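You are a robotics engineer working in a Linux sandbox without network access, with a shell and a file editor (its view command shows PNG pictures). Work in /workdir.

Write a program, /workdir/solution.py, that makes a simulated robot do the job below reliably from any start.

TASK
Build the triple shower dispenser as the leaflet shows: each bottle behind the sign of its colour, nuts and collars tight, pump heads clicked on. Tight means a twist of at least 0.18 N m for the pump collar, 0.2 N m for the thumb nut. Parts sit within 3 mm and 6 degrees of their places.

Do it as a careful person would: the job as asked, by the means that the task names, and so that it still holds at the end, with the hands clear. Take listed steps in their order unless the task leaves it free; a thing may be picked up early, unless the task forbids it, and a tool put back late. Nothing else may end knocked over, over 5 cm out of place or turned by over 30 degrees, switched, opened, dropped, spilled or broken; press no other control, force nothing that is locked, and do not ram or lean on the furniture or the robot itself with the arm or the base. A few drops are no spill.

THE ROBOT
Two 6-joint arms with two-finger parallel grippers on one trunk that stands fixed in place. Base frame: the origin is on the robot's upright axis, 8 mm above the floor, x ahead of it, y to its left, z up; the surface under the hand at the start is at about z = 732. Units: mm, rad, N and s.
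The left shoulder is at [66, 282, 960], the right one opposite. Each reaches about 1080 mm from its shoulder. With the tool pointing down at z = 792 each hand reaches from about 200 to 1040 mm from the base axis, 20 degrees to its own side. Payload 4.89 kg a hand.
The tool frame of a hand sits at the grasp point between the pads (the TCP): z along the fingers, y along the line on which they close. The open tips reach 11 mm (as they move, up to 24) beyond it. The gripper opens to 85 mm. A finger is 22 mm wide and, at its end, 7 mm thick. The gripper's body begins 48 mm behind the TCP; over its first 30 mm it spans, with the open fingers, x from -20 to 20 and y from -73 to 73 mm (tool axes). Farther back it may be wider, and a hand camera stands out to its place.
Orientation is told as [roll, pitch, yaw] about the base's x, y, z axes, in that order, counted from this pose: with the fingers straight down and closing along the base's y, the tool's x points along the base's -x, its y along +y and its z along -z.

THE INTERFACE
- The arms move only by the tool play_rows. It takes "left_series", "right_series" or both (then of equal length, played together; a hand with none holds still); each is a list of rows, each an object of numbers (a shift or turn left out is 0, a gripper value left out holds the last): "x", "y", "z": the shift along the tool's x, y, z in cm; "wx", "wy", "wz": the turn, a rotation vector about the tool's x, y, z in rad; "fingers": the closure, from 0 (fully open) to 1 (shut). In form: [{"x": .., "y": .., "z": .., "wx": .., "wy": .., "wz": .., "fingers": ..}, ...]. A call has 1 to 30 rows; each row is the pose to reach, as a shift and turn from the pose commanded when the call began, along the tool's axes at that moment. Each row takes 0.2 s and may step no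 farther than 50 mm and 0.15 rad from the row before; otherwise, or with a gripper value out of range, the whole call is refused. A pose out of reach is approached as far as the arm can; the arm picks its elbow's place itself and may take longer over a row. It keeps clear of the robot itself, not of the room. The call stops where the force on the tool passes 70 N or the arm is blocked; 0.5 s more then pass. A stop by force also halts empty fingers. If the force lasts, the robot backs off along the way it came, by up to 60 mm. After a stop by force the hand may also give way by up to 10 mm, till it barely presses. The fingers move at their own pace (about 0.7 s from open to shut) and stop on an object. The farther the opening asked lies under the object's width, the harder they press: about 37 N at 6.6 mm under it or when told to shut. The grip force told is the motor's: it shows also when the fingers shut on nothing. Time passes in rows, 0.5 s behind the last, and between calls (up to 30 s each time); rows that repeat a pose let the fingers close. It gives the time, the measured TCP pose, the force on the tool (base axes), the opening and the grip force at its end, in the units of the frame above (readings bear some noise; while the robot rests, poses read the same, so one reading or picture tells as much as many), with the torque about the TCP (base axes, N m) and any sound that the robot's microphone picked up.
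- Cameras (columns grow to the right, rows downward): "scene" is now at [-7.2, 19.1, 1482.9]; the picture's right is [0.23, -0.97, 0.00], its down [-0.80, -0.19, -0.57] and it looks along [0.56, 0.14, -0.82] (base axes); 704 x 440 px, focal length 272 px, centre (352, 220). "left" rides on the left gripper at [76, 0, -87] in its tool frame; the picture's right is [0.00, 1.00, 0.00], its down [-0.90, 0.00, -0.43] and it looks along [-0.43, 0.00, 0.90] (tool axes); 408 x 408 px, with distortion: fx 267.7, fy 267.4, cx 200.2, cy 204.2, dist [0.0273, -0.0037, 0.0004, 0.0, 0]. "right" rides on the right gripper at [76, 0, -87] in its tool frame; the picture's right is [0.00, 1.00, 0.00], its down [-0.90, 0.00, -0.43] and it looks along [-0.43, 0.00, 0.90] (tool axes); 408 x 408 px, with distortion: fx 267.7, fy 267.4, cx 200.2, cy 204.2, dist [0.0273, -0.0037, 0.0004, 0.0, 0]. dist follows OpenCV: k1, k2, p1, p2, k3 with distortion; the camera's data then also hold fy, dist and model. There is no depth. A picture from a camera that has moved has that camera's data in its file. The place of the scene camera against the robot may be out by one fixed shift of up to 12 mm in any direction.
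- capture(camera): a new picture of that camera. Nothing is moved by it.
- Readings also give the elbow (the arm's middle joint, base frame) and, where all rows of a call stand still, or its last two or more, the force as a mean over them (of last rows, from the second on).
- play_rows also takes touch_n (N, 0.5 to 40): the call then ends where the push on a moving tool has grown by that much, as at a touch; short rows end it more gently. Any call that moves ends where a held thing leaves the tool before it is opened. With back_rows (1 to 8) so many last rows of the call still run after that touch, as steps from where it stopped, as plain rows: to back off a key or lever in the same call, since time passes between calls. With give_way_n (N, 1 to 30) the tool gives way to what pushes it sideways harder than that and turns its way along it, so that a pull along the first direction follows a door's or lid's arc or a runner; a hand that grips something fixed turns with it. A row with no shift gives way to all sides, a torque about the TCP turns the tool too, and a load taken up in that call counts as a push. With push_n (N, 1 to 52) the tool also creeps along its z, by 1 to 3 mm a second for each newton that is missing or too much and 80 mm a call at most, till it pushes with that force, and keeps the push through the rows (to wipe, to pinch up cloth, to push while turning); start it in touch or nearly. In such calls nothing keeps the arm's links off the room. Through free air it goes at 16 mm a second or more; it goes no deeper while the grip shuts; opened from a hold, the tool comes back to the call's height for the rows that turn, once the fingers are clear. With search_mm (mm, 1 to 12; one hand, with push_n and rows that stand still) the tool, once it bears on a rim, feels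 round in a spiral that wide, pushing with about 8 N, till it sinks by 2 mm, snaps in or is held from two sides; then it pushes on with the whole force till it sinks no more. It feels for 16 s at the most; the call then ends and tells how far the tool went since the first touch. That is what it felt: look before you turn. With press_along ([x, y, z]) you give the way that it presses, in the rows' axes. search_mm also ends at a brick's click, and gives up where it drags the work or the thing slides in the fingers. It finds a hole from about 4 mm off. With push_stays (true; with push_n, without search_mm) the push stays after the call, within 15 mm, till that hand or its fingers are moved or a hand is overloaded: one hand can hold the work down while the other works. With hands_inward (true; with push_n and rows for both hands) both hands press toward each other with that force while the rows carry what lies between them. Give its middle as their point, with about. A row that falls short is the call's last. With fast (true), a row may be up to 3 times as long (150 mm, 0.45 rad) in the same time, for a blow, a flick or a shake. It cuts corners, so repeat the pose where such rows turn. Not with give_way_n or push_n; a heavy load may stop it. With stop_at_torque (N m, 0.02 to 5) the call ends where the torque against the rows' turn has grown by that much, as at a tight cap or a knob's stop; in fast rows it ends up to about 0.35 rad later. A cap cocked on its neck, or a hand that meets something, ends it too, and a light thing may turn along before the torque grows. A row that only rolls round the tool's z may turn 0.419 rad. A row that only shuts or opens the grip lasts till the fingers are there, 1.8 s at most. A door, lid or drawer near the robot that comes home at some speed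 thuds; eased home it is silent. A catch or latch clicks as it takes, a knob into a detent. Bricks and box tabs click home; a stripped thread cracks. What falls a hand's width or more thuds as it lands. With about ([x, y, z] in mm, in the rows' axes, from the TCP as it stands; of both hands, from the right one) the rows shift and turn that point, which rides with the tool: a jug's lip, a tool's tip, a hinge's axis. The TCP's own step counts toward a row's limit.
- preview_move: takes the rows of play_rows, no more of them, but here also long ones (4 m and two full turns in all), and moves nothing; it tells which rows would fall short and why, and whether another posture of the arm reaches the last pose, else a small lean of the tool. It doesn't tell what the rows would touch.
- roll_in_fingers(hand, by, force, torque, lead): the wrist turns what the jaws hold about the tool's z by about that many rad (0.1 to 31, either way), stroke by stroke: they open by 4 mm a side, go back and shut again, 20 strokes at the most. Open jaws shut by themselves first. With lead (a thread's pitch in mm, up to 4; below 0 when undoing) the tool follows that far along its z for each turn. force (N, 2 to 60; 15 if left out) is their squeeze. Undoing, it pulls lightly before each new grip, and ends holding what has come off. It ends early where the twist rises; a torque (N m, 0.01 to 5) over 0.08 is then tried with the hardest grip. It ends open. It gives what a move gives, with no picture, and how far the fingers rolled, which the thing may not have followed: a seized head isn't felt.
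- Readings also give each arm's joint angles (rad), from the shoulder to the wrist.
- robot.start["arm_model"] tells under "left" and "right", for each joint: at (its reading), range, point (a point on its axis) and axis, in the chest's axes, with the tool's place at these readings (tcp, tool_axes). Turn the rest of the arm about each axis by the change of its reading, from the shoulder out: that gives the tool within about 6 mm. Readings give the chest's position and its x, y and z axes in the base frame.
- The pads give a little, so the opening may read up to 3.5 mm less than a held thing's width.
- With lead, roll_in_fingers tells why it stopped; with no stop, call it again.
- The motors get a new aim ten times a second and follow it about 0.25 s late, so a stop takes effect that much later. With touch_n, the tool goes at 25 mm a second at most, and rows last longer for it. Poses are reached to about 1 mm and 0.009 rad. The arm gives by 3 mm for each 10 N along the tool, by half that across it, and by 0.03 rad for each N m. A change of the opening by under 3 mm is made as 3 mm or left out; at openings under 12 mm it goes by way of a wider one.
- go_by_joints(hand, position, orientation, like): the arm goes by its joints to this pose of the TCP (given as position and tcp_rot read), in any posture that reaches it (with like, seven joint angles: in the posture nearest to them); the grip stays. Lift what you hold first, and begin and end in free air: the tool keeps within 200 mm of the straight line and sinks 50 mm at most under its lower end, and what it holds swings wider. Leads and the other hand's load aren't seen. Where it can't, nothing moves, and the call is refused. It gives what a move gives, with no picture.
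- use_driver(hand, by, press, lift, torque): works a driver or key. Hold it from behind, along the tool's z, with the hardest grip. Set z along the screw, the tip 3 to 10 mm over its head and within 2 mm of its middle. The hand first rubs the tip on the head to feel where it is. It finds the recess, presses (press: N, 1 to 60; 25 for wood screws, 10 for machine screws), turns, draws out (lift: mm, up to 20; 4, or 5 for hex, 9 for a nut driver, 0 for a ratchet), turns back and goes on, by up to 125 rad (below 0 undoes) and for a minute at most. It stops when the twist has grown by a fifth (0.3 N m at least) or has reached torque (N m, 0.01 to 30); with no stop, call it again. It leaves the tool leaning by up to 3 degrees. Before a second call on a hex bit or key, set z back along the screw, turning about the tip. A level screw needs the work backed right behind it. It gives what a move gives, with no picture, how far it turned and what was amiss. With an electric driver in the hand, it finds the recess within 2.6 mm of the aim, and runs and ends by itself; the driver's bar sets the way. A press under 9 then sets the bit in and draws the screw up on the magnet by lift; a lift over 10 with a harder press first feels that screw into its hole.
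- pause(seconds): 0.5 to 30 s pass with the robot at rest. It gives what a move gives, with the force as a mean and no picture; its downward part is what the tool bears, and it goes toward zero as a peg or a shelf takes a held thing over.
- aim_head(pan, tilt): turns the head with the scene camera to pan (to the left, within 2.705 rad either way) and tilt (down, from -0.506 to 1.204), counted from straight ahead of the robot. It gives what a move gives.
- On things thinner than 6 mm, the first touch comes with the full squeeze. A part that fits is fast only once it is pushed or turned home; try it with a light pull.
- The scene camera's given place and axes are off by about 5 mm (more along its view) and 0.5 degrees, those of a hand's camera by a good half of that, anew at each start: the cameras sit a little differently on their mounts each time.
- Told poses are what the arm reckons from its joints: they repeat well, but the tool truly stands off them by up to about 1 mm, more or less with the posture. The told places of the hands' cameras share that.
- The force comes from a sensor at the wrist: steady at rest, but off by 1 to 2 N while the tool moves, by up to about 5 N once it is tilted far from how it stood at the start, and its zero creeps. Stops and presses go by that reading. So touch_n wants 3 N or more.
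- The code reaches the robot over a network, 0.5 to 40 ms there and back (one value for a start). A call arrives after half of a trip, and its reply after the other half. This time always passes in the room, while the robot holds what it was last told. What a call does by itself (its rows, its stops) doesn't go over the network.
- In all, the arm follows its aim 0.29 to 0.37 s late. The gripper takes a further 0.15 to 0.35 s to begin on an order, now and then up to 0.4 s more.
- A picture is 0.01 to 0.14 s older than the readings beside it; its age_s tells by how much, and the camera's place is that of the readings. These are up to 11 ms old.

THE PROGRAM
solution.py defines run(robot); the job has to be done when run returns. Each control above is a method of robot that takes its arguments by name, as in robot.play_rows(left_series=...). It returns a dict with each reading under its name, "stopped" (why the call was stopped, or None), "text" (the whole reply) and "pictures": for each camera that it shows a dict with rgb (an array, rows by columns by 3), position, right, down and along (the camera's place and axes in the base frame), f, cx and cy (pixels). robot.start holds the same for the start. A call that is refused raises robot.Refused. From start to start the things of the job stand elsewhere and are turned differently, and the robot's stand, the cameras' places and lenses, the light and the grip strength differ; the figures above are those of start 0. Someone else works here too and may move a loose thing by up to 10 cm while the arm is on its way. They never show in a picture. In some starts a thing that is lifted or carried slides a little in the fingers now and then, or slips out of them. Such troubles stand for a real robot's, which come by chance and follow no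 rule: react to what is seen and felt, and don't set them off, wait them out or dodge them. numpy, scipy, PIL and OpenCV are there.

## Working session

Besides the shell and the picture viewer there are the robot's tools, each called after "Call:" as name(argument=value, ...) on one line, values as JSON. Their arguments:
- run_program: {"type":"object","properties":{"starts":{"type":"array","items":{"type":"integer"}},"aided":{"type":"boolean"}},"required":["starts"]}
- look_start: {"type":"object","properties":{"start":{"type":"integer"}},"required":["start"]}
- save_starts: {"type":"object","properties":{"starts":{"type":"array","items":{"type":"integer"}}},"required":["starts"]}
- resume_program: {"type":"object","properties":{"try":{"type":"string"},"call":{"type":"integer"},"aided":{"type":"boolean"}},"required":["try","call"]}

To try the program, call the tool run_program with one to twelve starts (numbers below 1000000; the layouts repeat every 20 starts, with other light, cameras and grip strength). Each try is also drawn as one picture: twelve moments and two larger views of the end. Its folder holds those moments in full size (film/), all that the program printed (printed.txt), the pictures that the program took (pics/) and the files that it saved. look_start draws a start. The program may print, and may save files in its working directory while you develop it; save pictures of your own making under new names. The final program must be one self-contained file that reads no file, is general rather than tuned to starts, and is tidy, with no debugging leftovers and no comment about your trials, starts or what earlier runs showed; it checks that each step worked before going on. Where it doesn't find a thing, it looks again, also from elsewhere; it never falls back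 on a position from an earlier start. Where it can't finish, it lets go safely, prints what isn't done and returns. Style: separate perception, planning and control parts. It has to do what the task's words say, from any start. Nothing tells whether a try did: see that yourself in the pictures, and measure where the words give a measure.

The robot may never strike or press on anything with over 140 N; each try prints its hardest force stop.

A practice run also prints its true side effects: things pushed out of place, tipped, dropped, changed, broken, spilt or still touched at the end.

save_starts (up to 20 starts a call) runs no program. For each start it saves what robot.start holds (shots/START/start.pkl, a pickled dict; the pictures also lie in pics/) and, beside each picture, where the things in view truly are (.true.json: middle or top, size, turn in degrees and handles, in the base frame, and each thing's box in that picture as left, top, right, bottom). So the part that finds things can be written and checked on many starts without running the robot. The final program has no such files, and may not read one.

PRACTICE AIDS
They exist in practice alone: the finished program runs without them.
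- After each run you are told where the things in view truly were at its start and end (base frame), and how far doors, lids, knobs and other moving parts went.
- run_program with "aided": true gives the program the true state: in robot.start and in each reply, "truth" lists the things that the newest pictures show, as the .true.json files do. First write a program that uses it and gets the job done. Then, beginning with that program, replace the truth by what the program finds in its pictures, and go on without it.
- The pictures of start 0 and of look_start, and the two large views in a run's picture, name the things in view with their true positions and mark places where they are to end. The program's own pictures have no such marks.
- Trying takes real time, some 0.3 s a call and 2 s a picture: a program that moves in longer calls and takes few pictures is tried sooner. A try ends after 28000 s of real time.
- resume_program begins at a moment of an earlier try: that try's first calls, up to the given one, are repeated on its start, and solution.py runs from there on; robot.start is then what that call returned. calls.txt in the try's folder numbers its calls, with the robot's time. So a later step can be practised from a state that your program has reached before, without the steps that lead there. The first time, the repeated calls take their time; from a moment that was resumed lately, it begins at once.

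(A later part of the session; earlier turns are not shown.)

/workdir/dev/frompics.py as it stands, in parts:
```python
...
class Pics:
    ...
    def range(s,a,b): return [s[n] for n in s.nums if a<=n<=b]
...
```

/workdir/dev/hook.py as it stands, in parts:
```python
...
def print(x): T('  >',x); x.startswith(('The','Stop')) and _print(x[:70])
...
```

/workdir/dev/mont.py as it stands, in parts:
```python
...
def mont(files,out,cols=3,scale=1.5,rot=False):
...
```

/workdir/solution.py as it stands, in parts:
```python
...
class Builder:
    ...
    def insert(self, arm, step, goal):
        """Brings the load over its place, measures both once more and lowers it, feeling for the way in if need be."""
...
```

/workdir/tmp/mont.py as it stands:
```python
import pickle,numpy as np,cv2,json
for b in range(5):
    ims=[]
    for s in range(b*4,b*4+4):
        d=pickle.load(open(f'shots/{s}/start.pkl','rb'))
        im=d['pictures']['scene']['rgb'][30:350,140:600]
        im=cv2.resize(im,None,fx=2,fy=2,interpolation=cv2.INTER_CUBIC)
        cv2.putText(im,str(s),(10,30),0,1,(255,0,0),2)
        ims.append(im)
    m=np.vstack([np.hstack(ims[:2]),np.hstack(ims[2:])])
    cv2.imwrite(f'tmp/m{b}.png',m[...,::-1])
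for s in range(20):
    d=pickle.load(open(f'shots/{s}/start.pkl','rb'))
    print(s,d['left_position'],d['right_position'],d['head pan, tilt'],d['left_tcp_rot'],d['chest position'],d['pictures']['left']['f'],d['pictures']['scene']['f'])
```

Call:
run_program(starts=[602,603,604,605,611,615])

```text
start 602: the program ran to its end; ended at 2451 s after 1201 calls; force stops 0; side effects: none; picture: runs/068_start602/film.png
truly, at the start (base frame, mm): dispenser stand middle [806.0, 96.0, 795.0], turned 179.0 degrees; drip tray middle [936.0, 341.0, 745.0], turned -84.0 degrees; square bottle middle [805.0, 389.0, 792.0], turned -96.0 degrees; shampoo sign middle [708.0, 259.0, 754.0], turned -102.0 degrees; square bottle middle [758.0, 521.0, 792.0], turned -111.0 degrees; conditioner sign middle [735.0, 386.0, 754.0], turned -102.0 degrees; square bottle middle [822.0, 271.0, 792.0], turned -93.0 degrees; body wash sign middle [722.0, 322.0, 754.0], turned -102.0 degrees; pump insert middle [936.0, -224.0, 808.0], turned -85.0 degrees; locking bar middle [604.0, 105.0, 752.0], turned -84.0 degrees; pump collar middle [818.0, -28.0, 743.0], turned 92.0 degrees; pump head middle [694.0, -97.0, 756.0], turned -101.0 degrees; pump collar middle [863.0, -185.0, 743.0], turned 81.0 degrees; pump head middle [684.0, -153.0, 756.0], turned -101.0 degrees; pump collar middle [757.0, -290.0, 743.0], turned 128.0 degrees; pump head middle [673.0, -210.0, 756.0], turned -101.0 degrees
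truly, at the end (base frame, mm): dispenser stand middle [773.0, 115.0, 795.0], turned -178.0 degrees; drip tray middle [773.0, 140.0, 754.0], turned -178.0 degrees; square bottle middle [838.0, 85.0, 801.0], turned -87.0 degrees; shampoo sign middle [834.0, 177.0, 758.0], turned -178.0 degrees; pump insert middle [839.0, 85.0, 826.0], turned -72.0 degrees; square bottle middle [775.0, 83.0, 801.0], turned -177.0 degrees; conditioner sign middle [771.0, 175.0, 758.0], turned -178.0 degrees; pump insert middle [712.0, 80.0, 826.0], turned -58.0 degrees; square bottle middle [712.0, 80.0, 801.0], turned -87.0 degrees; body wash sign middle [709.0, 172.0, 758.0], turned -178.0 degrees; pump insert middle [775.0, 83.0, 826.0], turned -57.0 degrees; locking bar middle [775.0, 83.0, 836.0], turned 2.0 degrees; pump collar middle [712.0, 80.0, 854.0], turned 40.0 degrees; pump head middle [711.0, 100.0, 890.0], turned -178.0 degrees; pump collar middle [775.0, 83.0, 854.0], turned 40.0 degrees; pump head middle [838.0, 105.0, 890.0], turned -177.0 degrees
tray: the fingers did not close on the tray
tray: no grasp takes the tray to its place
tray: no grasp takes the tray to its place
tray: no grasp takes the tray to its place
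tray: no grasp takes the tray to its place
tray: no grasp takes the tray to its place
tray: no grasp takes the tray to its place
The dispenser is built.

start 603: the program ran to its end; ended at 1992 s after 991 calls; force stops 0; side effects: none; picture: runs/068_start603/film.png
truly, at the start (base frame, mm): dispenser stand middle [552.0, 89.0, 799.0], turned -79.0 degrees; drip tray middle [487.0, 350.0, 750.0], turned -86.0 degrees; square bottle middle [615.0, 410.0, 796.0], turned 109.0 degrees; shampoo sign middle [361.0, 325.0, 760.0], turned -114.0 degrees; pump insert middle [663.0, -145.0, 812.0], turned -88.0 degrees; square bottle middle [668.0, 505.0, 796.0], turned -95.0 degrees; conditioner sign middle [413.0, 442.0, 760.0], turned -114.0 degrees; pump insert middle [665.0, -196.0, 812.0], turned -88.0 degrees; square bottle middle [599.0, 320.0, 796.0], turned -73.0 degrees; body wash sign middle [387.0, 384.0, 760.0], turned -114.0 degrees; pump insert middle [666.0, -248.0, 812.0], turned -88.0 degrees; locking bar middle [351.0, 140.0, 757.0], turned -82.0 degrees; pump collar middle [585.0, -149.0, 749.0], turned 78.0 degrees; pump head middle [420.0, -131.0, 762.0], turned -91.0 degrees; pump collar middle [565.0, -220.0, 749.0], turned -83.0 degrees; pump collar middle [506.0, -215.0, 749.0], turned 108.0 degrees
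truly, at the end (base frame, mm): dispenser stand middle [552.0, 89.0, 799.0], turned -79.0 degrees; drip tray middle [528.0, 85.0, 760.0], turned 101.0 degrees; square bottle middle [571.0, 156.0, 806.0], turned 100.0 degrees; shampoo sign middle [483.0, 139.0, 763.0], turned -79.0 degrees; pump insert middle [595.0, 35.0, 830.0], turned -79.0 degrees; square bottle middle [583.0, 95.0, 806.0], turned -169.0 degrees; conditioner sign middle [494.0, 78.0, 763.0], turned -79.0 degrees; pump insert middle [583.0, 95.0, 830.0], turned -50.0 degrees; square bottle middle [595.0, 34.0, 806.0], turned -79.0 degrees; body wash sign middle [507.0, 17.0, 763.0], turned -79.0 degrees; pump insert middle [571.0, 156.0, 830.0], turned -48.0 degrees; locking bar middle [584.0, 95.0, 840.0], turned -79.0 degrees; pump collar middle [583.0, 95.0, 858.0], turned 166.0 degrees; pump head middle [576.0, 31.0, 893.0], turned -79.0 degrees; pump collar middle [571.0, 156.0, 858.0], turned -9.0 degrees; pump head middle [564.0, 91.0, 893.0], turned -79.0 degrees
middle collar: the collar is not where it was
The dispenser is built.

start 604: the program ran to its end; ended at 2558 s after 1226 calls; force stops 0; side effects: none; picture: runs/068_start604/film.png
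truly, at the start (base frame, mm): dispenser stand middle [577.0, -3.0, 795.0], turned -92.0 degrees; drip tray middle [624.0, 549.0, 745.0], turned 6.0 degrees; square bottle middle [509.0, 283.0, 792.0], turned -124.0 degrees; shampoo sign middle [402.0, 255.0, 755.0], turned -91.0 degrees; pump insert middle [627.0, -234.0, 808.0], turned -93.0 degrees; square bottle middle [616.0, 412.0, 792.0], turned -109.0 degrees; conditioner sign middle [405.0, 384.0, 755.0], turned -91.0 degrees; pump insert middle [625.0, -286.0, 808.0], turned -93.0 degrees; square bottle middle [619.0, 214.0, 792.0], turned -85.0 degrees; body wash sign middle [404.0, 319.0, 755.0], turned -91.0 degrees; pump insert middle [622.0, -339.0, 808.0], turned -93.0 degrees; locking bar middle [371.0, 71.0, 753.0], turned -88.0 degrees; pump collar middle [440.0, -90.0, 744.0], turned 68.0 degrees; pump head middle [435.0, -223.0, 756.0], turned -98.0 degrees; pump collar middle [515.0, -198.0, 744.0], turned 61.0 degrees; pump head middle [427.0, -279.0, 756.0], turned -98.0 degrees
truly, at the end (base frame, mm): dispenser stand middle [577.0, -3.0, 795.0], turned -92.0 degrees; drip tray middle [553.0, -3.0, 755.0], turned -92.0 degrees; square bottle middle [612.0, 59.0, 801.0], turned 178.0 degrees; shampoo sign middle [520.0, 62.0, 758.0], turned -91.0 degrees; pump insert middle [608.0, -67.0, 826.0], turned -77.0 degrees; square bottle middle [610.0, -3.0, 801.0], turned 178.0 degrees; conditioner sign middle [518.0, -1.0, 758.0], turned -92.0 degrees; pump insert middle [610.0, -3.0, 826.0], turned -62.0 degrees; square bottle middle [608.0, -67.0, 801.0], turned -92.0 degrees; body wash sign middle [516.0, -64.0, 758.0], turned -92.0 degrees; pump insert middle [612.0, 59.0, 826.0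], turned -43.0 degrees; locking bar middle [610.0, -4.0, 836.0], turned -92.0 degrees; pump collar middle [612.0, 59.0, 854.0], turned -165.0 degrees; pump head middle [588.0, -66.0, 890.0], turned -92.0 degrees; pump collar middle [610.0, -3.0, 854.0], turned 159.0 degrees; pump head middle [590.0, -2.0, 890.0], turned -92.0 degrees
left nut: the nut slipped out of the fingers
left nut: the fingers met something on the way to the nut
left collar: the collar lies otherwise than it seemed
The dispenser is built.

start 605: the program ran to its end; ended at 2418 s after 1155 calls; force stops 0; side effects: none; picture: runs/068_start605/film.png
truly, at the start (base frame, mm): dispenser stand middle [533.0, -72.0, 805.0], turned -5.0 degrees; drip tray middle [455.0, 164.0, 749.0], turned 93.0 degrees; square bottle middle [627.0, 297.0, 802.0], turned -123.0 degrees; shampoo sign middle [376.0, 251.0, 760.0], turned -61.0 degrees; pump insert middle [638.0, -231.0, 820.0], turned -92.0 degrees; square bottle middle [535.0, 429.0, 802.0], turned -85.0 degrees; conditioner sign middle [307.0, 379.0, 760.0], turned -61.0 degrees; pump insert middle [636.0, -290.0, 820.0], turned -92.0 degrees; square bottle middle [591.0, 98.0, 802.0], turned -101.0 degrees; body wash sign middle [342.0, 315.0, 760.0], turned -61.0 degrees; pump insert middle [635.0, -349.0, 820.0], turned -92.0 degrees; locking bar middle [330.0, 15.0, 754.0], turned -97.0 degrees; pump collar middle [552.0, -255.0, 747.0], turned 108.0 degrees; pump head middle [459.0, -159.0, 751.0], turned -85.0 degrees; pump collar middle [515.0, -196.0, 747.0], turned 89.0 degrees; pump head middle [390.0, -282.0, 754.0], turned -90.0 degrees
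truly, at the end (base frame, mm): dispenser stand middle [533.0, -72.0, 805.0], turned -5.0 degrees; drip tray middle [531.0, -100.0, 760.0], turned 174.0 degrees; square bottle middle [467.0, -29.0, 812.0], turned 174.0 degrees; shampoo sign middle [457.0, -132.0, 764.0], turned -6.0 degrees; pump insert middle [608.0, -42.0, 840.0], turned -66.0 degrees; square bottle middle [537.0, -35.0, 812.0], turned -96.0 degrees; conditioner sign middle [528.0, -138.0, 764.0], turned -5.0 degrees; pump insert middle [537.0, -35.0, 840.0], turned -78.0 degrees; square bottle middle [608.0, -42.0, 812.0], turned -96.0 degrees; body wash sign middle [598.0, -145.0, 764.0], turned -6.0 degrees; pump insert middle [467.0, -28.0, 840.0], turned -66.0 degrees; locking bar middle [537.0, -35.0, 852.0], turned 175.0 degrees; pump collar middle [537.0, -35.0, 872.0], turned 16.0 degrees; pump head middle [464.0, -50.0, 912.0], turned -6.0 degrees; pump collar middle [467.0, -29.0, 872.0], turned -18.0 degrees; pump head middle [606.0, -64.0, 912.0], turned -6.0 degrees
The dispenser is built.

start 611: the program ran to its end; ended at 2073 s after 1003 calls; force stops 0; side effects: none; picture: runs/068_start611/film.png
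truly, at the start (base frame, mm): dispenser stand middle [682.0, 50.0, 808.0], turned -102.0 degrees; drip tray middle [802.0, 548.0, 755.0], turned 12.0 degrees; square bottle middle [600.0, 292.0, 805.0], turned -89.0 degrees; shampoo sign middle [461.0, 304.0, 765.0], turned -112.0 degrees; pump insert middle [663.0, -193.0, 823.0], turned -96.0 degrees; square bottle middle [718.0, 383.0, 805.0], turned -59.0 degrees; conditioner sign middle [514.0, 433.0, 765.0], turned -112.0 degrees; pump insert middle [657.0, -249.0, 823.0], turned -96.0 degrees; square bottle middle [740.0, 281.0, 805.0], turned -120.0 degrees; body wash sign middle [488.0, 368.0, 765.0], turned -112.0 degrees; pump insert middle [652.0, -305.0, 823.0], turned -96.0 degrees; locking bar middle [432.0, 67.0, 761.0], turned -91.0 degrees; pump collar middle [592.0, -141.0, 754.0], turned 80.0 degrees; pump head middle [518.0, -67.0, 766.0], turned 166.0 degrees; pump collar middle [588.0, -198.0, 754.0], turned 81.0 degrees; pump head middle [492.0, -150.0, 766.0], turned -104.0 degrees
truly, at the end (base frame, mm): dispenser stand middle [682.0, 50.0, 808.0], turned -102.0 degrees; drip tray middle [655.0, 55.0, 765.0], turned -103.0 degrees; square bottle middle [731.0, 108.0, 816.0], turned -103.0 degrees; shampoo sign middle [635.0, 130.0, 769.0], turned -102.0 degrees; pump insert middle [701.0, -23.0, 842.0], turned -88.0 degrees; square bottle middle [716.0, 42.0, 816.0], turned -103.0 degrees; conditioner sign middle [620.0, 64.0, 769.0], turned -103.0 degrees; pump insert middle [731.0, 108.0, 842.0], turned -73.0 degrees; square bottle middle [702.0, -24.0, 816.0], turned -103.0 degrees; body wash sign middle [606.0, -2.0, 769.0], turned -102.0 degrees; pump insert middle [717.0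, 43.0, 842.0], turned -57.0 degrees; locking bar middle [716.0, 42.0, 853.0], turned -102.0 degrees; pump collar middle [716.0, 42.0, 873.0], turned -169.0 degrees; pump head middle [680.0, -18.0, 911.0], turned -103.0 degrees; pump collar middle [731.0, 108.0, 873.0], turned -156.0 degrees; pump head middle [710.0, 113.0, 911.0], turned -103.0 degrees
tray: the tray slipped out of the fingers
The dispenser is built.

start 615: the program ran to its end; ended at 2409 s after 1135 calls; force stops 0; side effects: none; picture: runs/068_start615/film.png
truly, at the start (base frame, mm): dispenser stand middle [502.0, 57.0, 790.0], turned -74.0 degrees; drip tray middle [725.0, 335.0, 742.0], turned -107.0 degrees; square bottle middle [553.0, 390.0, 787.0], turned -90.0 degrees; shampoo sign middle [405.0, 319.0, 751.0], turned -74.0 degrees; pump insert middle [562.0, -203.0, 803.0], turned -62.0 degrees; square bottle middle [474.0, 391.0, 787.0], turned -105.0 degrees; conditioner sign middle [370.0, 440.0, 751.0], turned -74.0 degrees; pump insert middle [587.0, -248.0, 803.0], turned -62.0 degrees; square bottle middle [534.0, 324.0, 787.0], turned -92.0 degrees; body wash sign middle [388.0, 379.0, 751.0], turned -74.0 degrees; pump insert middle [611.0, -293.0, 803.0], turned -62.0 degrees; locking bar middle [319.0, 79.0, 750.0], turned -86.0 degrees; pump collar middle [478.0, -129.0, 741.0], turned 108.0 degrees; pump head middle [406.0, -204.0, 753.0], turned 151.0 degrees; pump collar middle [472.0, -232.0, 741.0], turned -169.0 degrees; pump head middle [390.0, -279.0, 754.0], turned -93.0 degrees
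truly, at the end (base frame, mm): dispenser stand middle [502.0, 57.0, 790.0], turned -74.0 degrees; drip tray middle [479.0, 51.0, 751.0], turned 106.0 degrees; square bottle middle [515.0, 125.0, 797.0], turned -163.0 degrees; shampoo sign middle [430.0, 100.0, 755.0], turned -74.0 degrees; pump insert middle [515.0, 125.0, 821.0], turned -29.0 degrees; square bottle middle [532.0, 66.0, 797.0], turned -164.0 degrees; conditioner sign middle [447.0, 41.0, 755.0], turned -74.0 degrees; pump insert middle [549.0, 7.0, 821.0], turned -29.0 degrees; square bottle middle [549.0, 7.0, 797.0], turned -164.0 degrees; body wash sign middle [464.0, -18.0, 755.0], turned -74.0 degrees; pump insert middle [532.0, 66.0, 821.0], turned -29.0 degrees; locking bar middle [533.0, 65.0, 830.0], turned -74.0 degrees; pump collar middle [515.0, 125.0, 848.0], turned 132.0 degrees; pump head middle [530.0, 2.0, 882.0], turned -74.0 degrees; pump collar middle [549.0, 7.0, 848.0], turned -158.0 degrees; pump head middle [496.0, 119.0, 882.0], turned -73.0 degrees
left head: the head sticks on its peg
The dispenser is built.
```

```bash
cd /workdir; python3 - <<'E'
import sys,glob,cv2
sys.path.insert(0,'dev'); from mont import mont
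ims=[]
for r in sorted(glob.glob('runs/06[78]_*')):
    f=max(glob.glob(r+'/pics/*.png'),key=lambda f:int(f.split('/')[-1].split('_')[0]))
    im=cv2.imread(f)[::-1,::-1].copy(); cv2.putText(im,r[-3:],(170,20),0,0.7,(0,0,255),2); ims.append(im)
mont(ims,'tmp/m.png',4,1.15)
E
rm -rf dev/__pycache__; md5sum solution.py runs/06[78]_*/solution.py | cut -c1-32 | uniq -c; grep -c slipped runs/06[78]_*/printed.txt | grep -v ":0"; grep -n -E "open\(|pickle|imwrite|truth" solution.py
```

```text
     13 e0cd58cc4b362f72155eb3b9cd13d9bb
runs/067_start608/printed.txt:2
runs/067_start609/printed.txt:1
runs/068_start604/printed.txt:1
runs/068_start611/printed.txt:1
```

View /workdir/tmp/m.png

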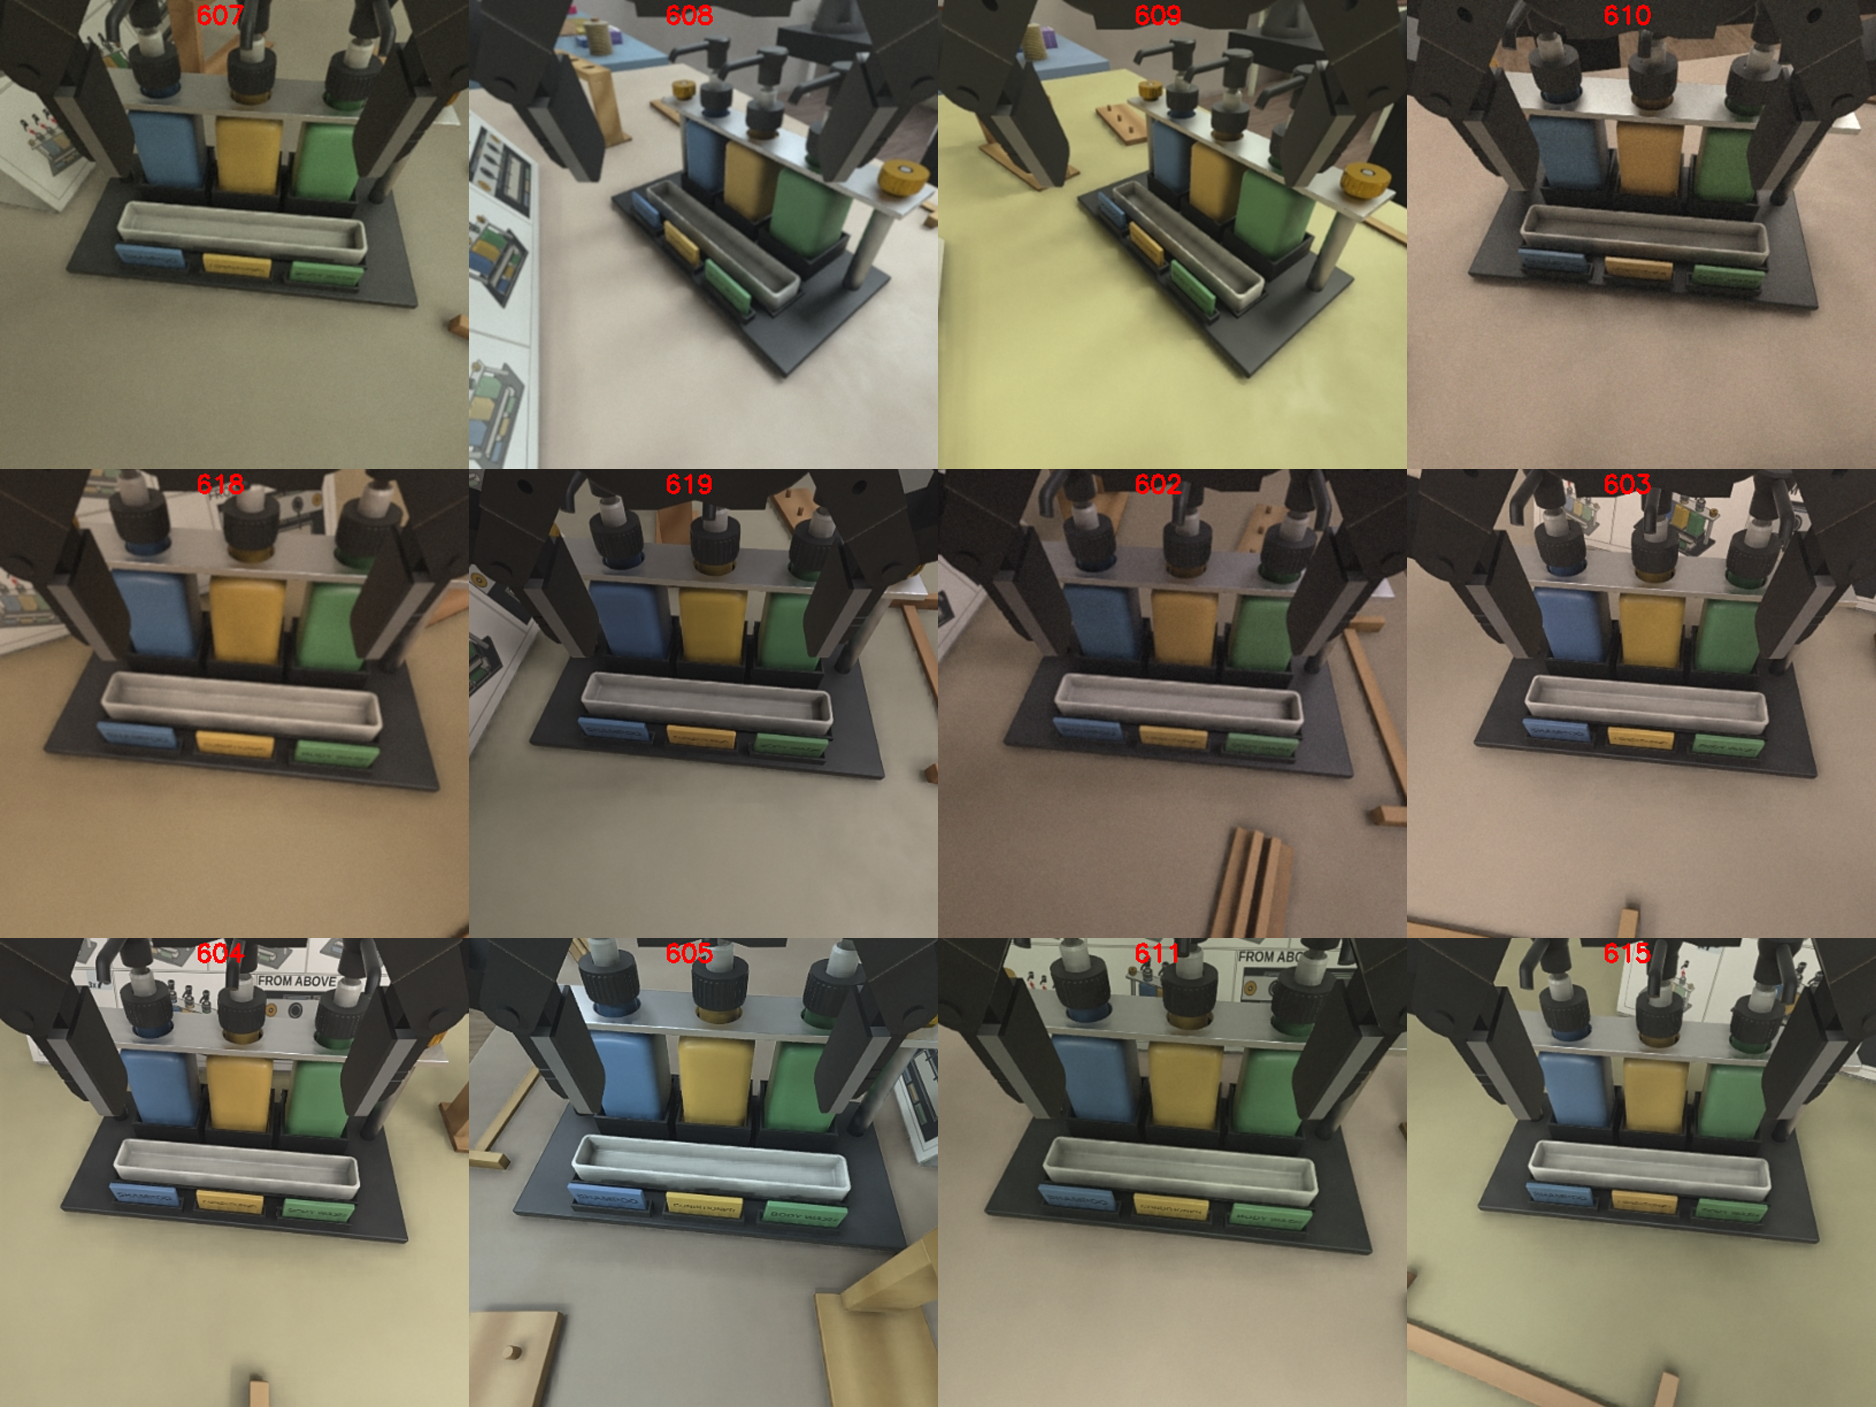

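```bash
cd /workdir && md5sum solution.py dev/final_v3.py && python3 -m py_compile solution.py && echo compiled && grep -nE "open\(|imread|pickle|np\.load|truth|imwrite" solution.py | head; ls -d runs/06[78]_*; d=$(ls -d runs/06[78]_* | head -1); ls $d; ls $d/film | head -30
```

```text
e0cd58cc4b362f72155eb3b9cd13d9bb  solution.py
e0cd58cc4b362f72155eb3b9cd13d9bb  dev/final_v3.py
compiled
runs/067_start607
runs/067_start608
runs/067_start609
runs/067_start610
runs/067_start618
runs/067_start619
runs/068_start602
runs/068_start603
runs/068_start604
runs/068_start605
runs/068_start611
runs/068_start615
calls.txt
film
film.png
pics
printed.txt
solution.py
00_0s.png
01_43s.png
02_136s.png
03_192s.png
04_272s.png
05_383s.png
06_592s.png
07_913s.png
08_1162s.png
09_1417s.png
10_1854s.png
11_2064s.png
```

```bash
cd /workdir && for d in runs/06[78]_*; do if [ -f $d/printed.txt ]; then echo "== $d"; tail -n 12 $d/printed.txt | cut -c1-160; fi; done; cat dev/mont.py
```

```text
== runs/067_start607
The dispenser is built.
== runs/067_start608
right nut: the nut slipped out of the fingers
right nut: the nut is not where it was
middle head: the head slipped out of the fingers
The dispenser is built.
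== runs/067_start609
tray: no grasp takes the tray to its place
right nut: the nut slipped out of the fingers
right nut: the nut is not where it was
The dispenser is built.
== runs/067_start610
yellow sign: the yellow sign lies otherwise than it seemed
The dispenser is built.
== runs/067_start618
yellow sign: the fingers did not close on the yellow sign
The dispenser is built.
== runs/067_start619
The dispenser is built.
== runs/068_start602
tray: the fingers did not close on the tray
tray: no grasp takes the tray to its place
tray: no grasp takes the tray to its place
tray: no grasp takes the tray to its place
tray: no grasp takes the tray to its place
tray: no grasp takes the tray to its place
tray: no grasp takes the tray to its place
The dispenser is built.
== runs/068_start603
middle collar: the collar is not where it was
The dispenser is built.
== runs/068_start604
left nut: the nut slipped out of the fingers
left nut: the fingers met something on the way to the nut
left collar: the collar lies otherwise than it seemed
The dispenser is built.
== runs/068_start605
The dispenser is built.
== runs/068_start611
tray: the tray slipped out of the fingers
The dispenser is built.
== runs/068_start615
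left head: the head sticks on its peg
The dispenser is built.
import sys,cv2,numpy as np,glob
def mont(files,out,cols=3,scale=1.5,rot=False):
    ims=[]
    for f in files:
        im=cv2.imread(f) if isinstance(f,str) else f
        if rot: im=im[::-1,::-1]
        im=cv2.resize(im,None,fx=scale,fy=scale,interpolation=cv2.INTER_CUBIC)
        if isinstance(f,str): cv2.putText(im,f.split('/')[-1][:-4],(5,18),0,0.55,(0,0,255),2)
        ims.append(im)
    h=max(i.shape[0] for i in ims); w=max(i.shape[1] for i in ims)
    ims=[cv2.copyMakeBorder(i,0,h-i.shape[0],0,w-i.shape[1],cv2.BORDER_CONSTANT) for i in ims]
    while len(ims)%cols: ims.append(np.zeros_like(ims[0]))
    cv2.imwrite(out,np.vstack([np.hstack(ims[i:i+cols]) for i in range(0,len(ims),cols)]))
if __name__=='__main__':
    run,a,b,cols,scale=sys.argv[1],int(sys.argv[2]),int(sys.argv[3]),int(sys.argv[4]),float(sys.argv[5])
    fs=sorted(glob.glob(f'/workdir/runs/{run}*/pics/*.png'))[a:b]
    mont(fs,'/workdir/tmp/m.png',cols,scale,len(sys.argv)>6)
```

```bash
cd /workdir && md5sum runs/06[78]_*/solution.py | cut -c1-8 | sort | uniq -c && python3 - <<'E'
import glob,cv2,sys
sys.path.insert(0,'dev')
from mont import mont
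ims=[]
for d in sorted(glob.glob('runs/06[78]_*')):
    f=sorted(glob.glob(d+'/film/*.png'))[-1]
    print(d, cv2.imread(d+'/film.png').shape, cv2.imread(f).shape)
E
```

```text
     12 e0cd58cc
runs/067_start607 (1000, 1280, 3) (400, 640, 3)
runs/067_start608 (1000, 1280, 3) (400, 640, 3)
runs/067_start609 (1000, 1280, 3) (400, 640, 3)
runs/067_start610 (1000, 1280, 3) (400, 640, 3)
runs/067_start618 (1000, 1280, 3) (400, 640, 3)
runs/067_start619 (1000, 1280, 3) (400, 640, 3)
runs/068_start602 (1000, 1280, 3) (400, 640, 3)
runs/068_start603 (1000, 1280, 3) (400, 640, 3)
runs/068_start604 (1000, 1280, 3) (400, 640, 3)
runs/068_start605 (1000, 1280, 3) (400, 640, 3)
runs/068_start611 (1000, 1280, 3) (400, 640, 3)
runs/068_start615 (1000, 1280, 3) (400, 640, 3)
```

View /workdir/runs/068_start602/film.png

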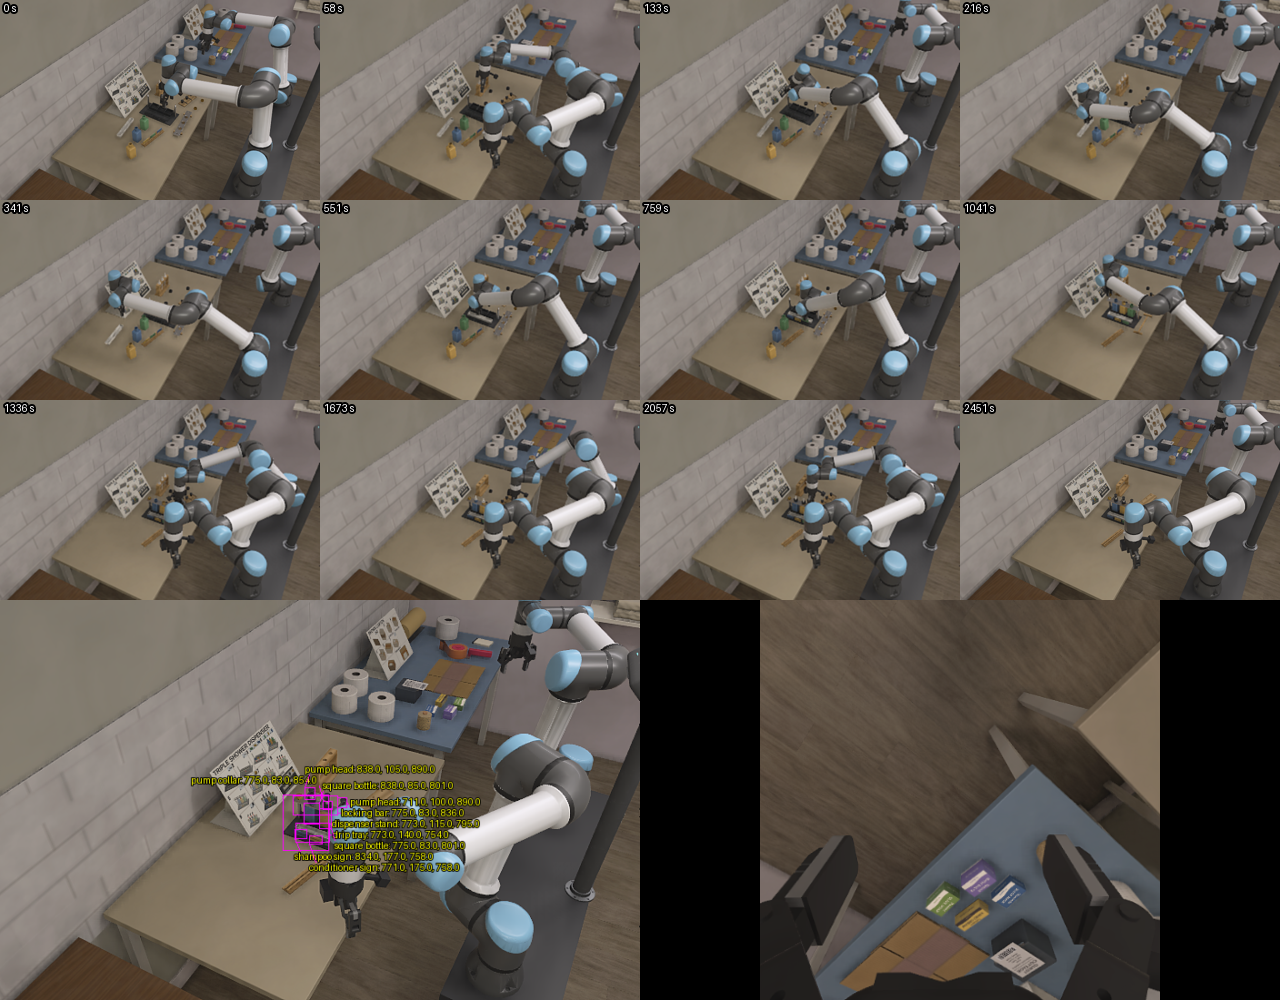

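```bash
cd /workdir && python3 - <<'E'
import glob,cv2,sys,os
sys.path.insert(0,'dev')
from mont import mont
ds=sorted(glob.glob('runs/06[78]_*'))
for k in range(3):
    ims=[]
    for d in ds[4*k:4*k+4]:
        fs=sorted(glob.glob(d+'/pics/*.png'),key=lambda f:int(os.path.basename(f).split('_')[0]))
        fs=[f for f in fs if 'scene' not in f]
        for f in fs[-5:-1]:
            im=cv2.imread(f)
            cv2.putText(im,d[-3:]+' '+os.path.basename(f)[:-4],(5,18),0,0.55,(0,0,255),2)
            ims.append(im)
    mont(ims,f'tmp/end{k}.png',4,1.0)
E
```

```text
(no output)
```

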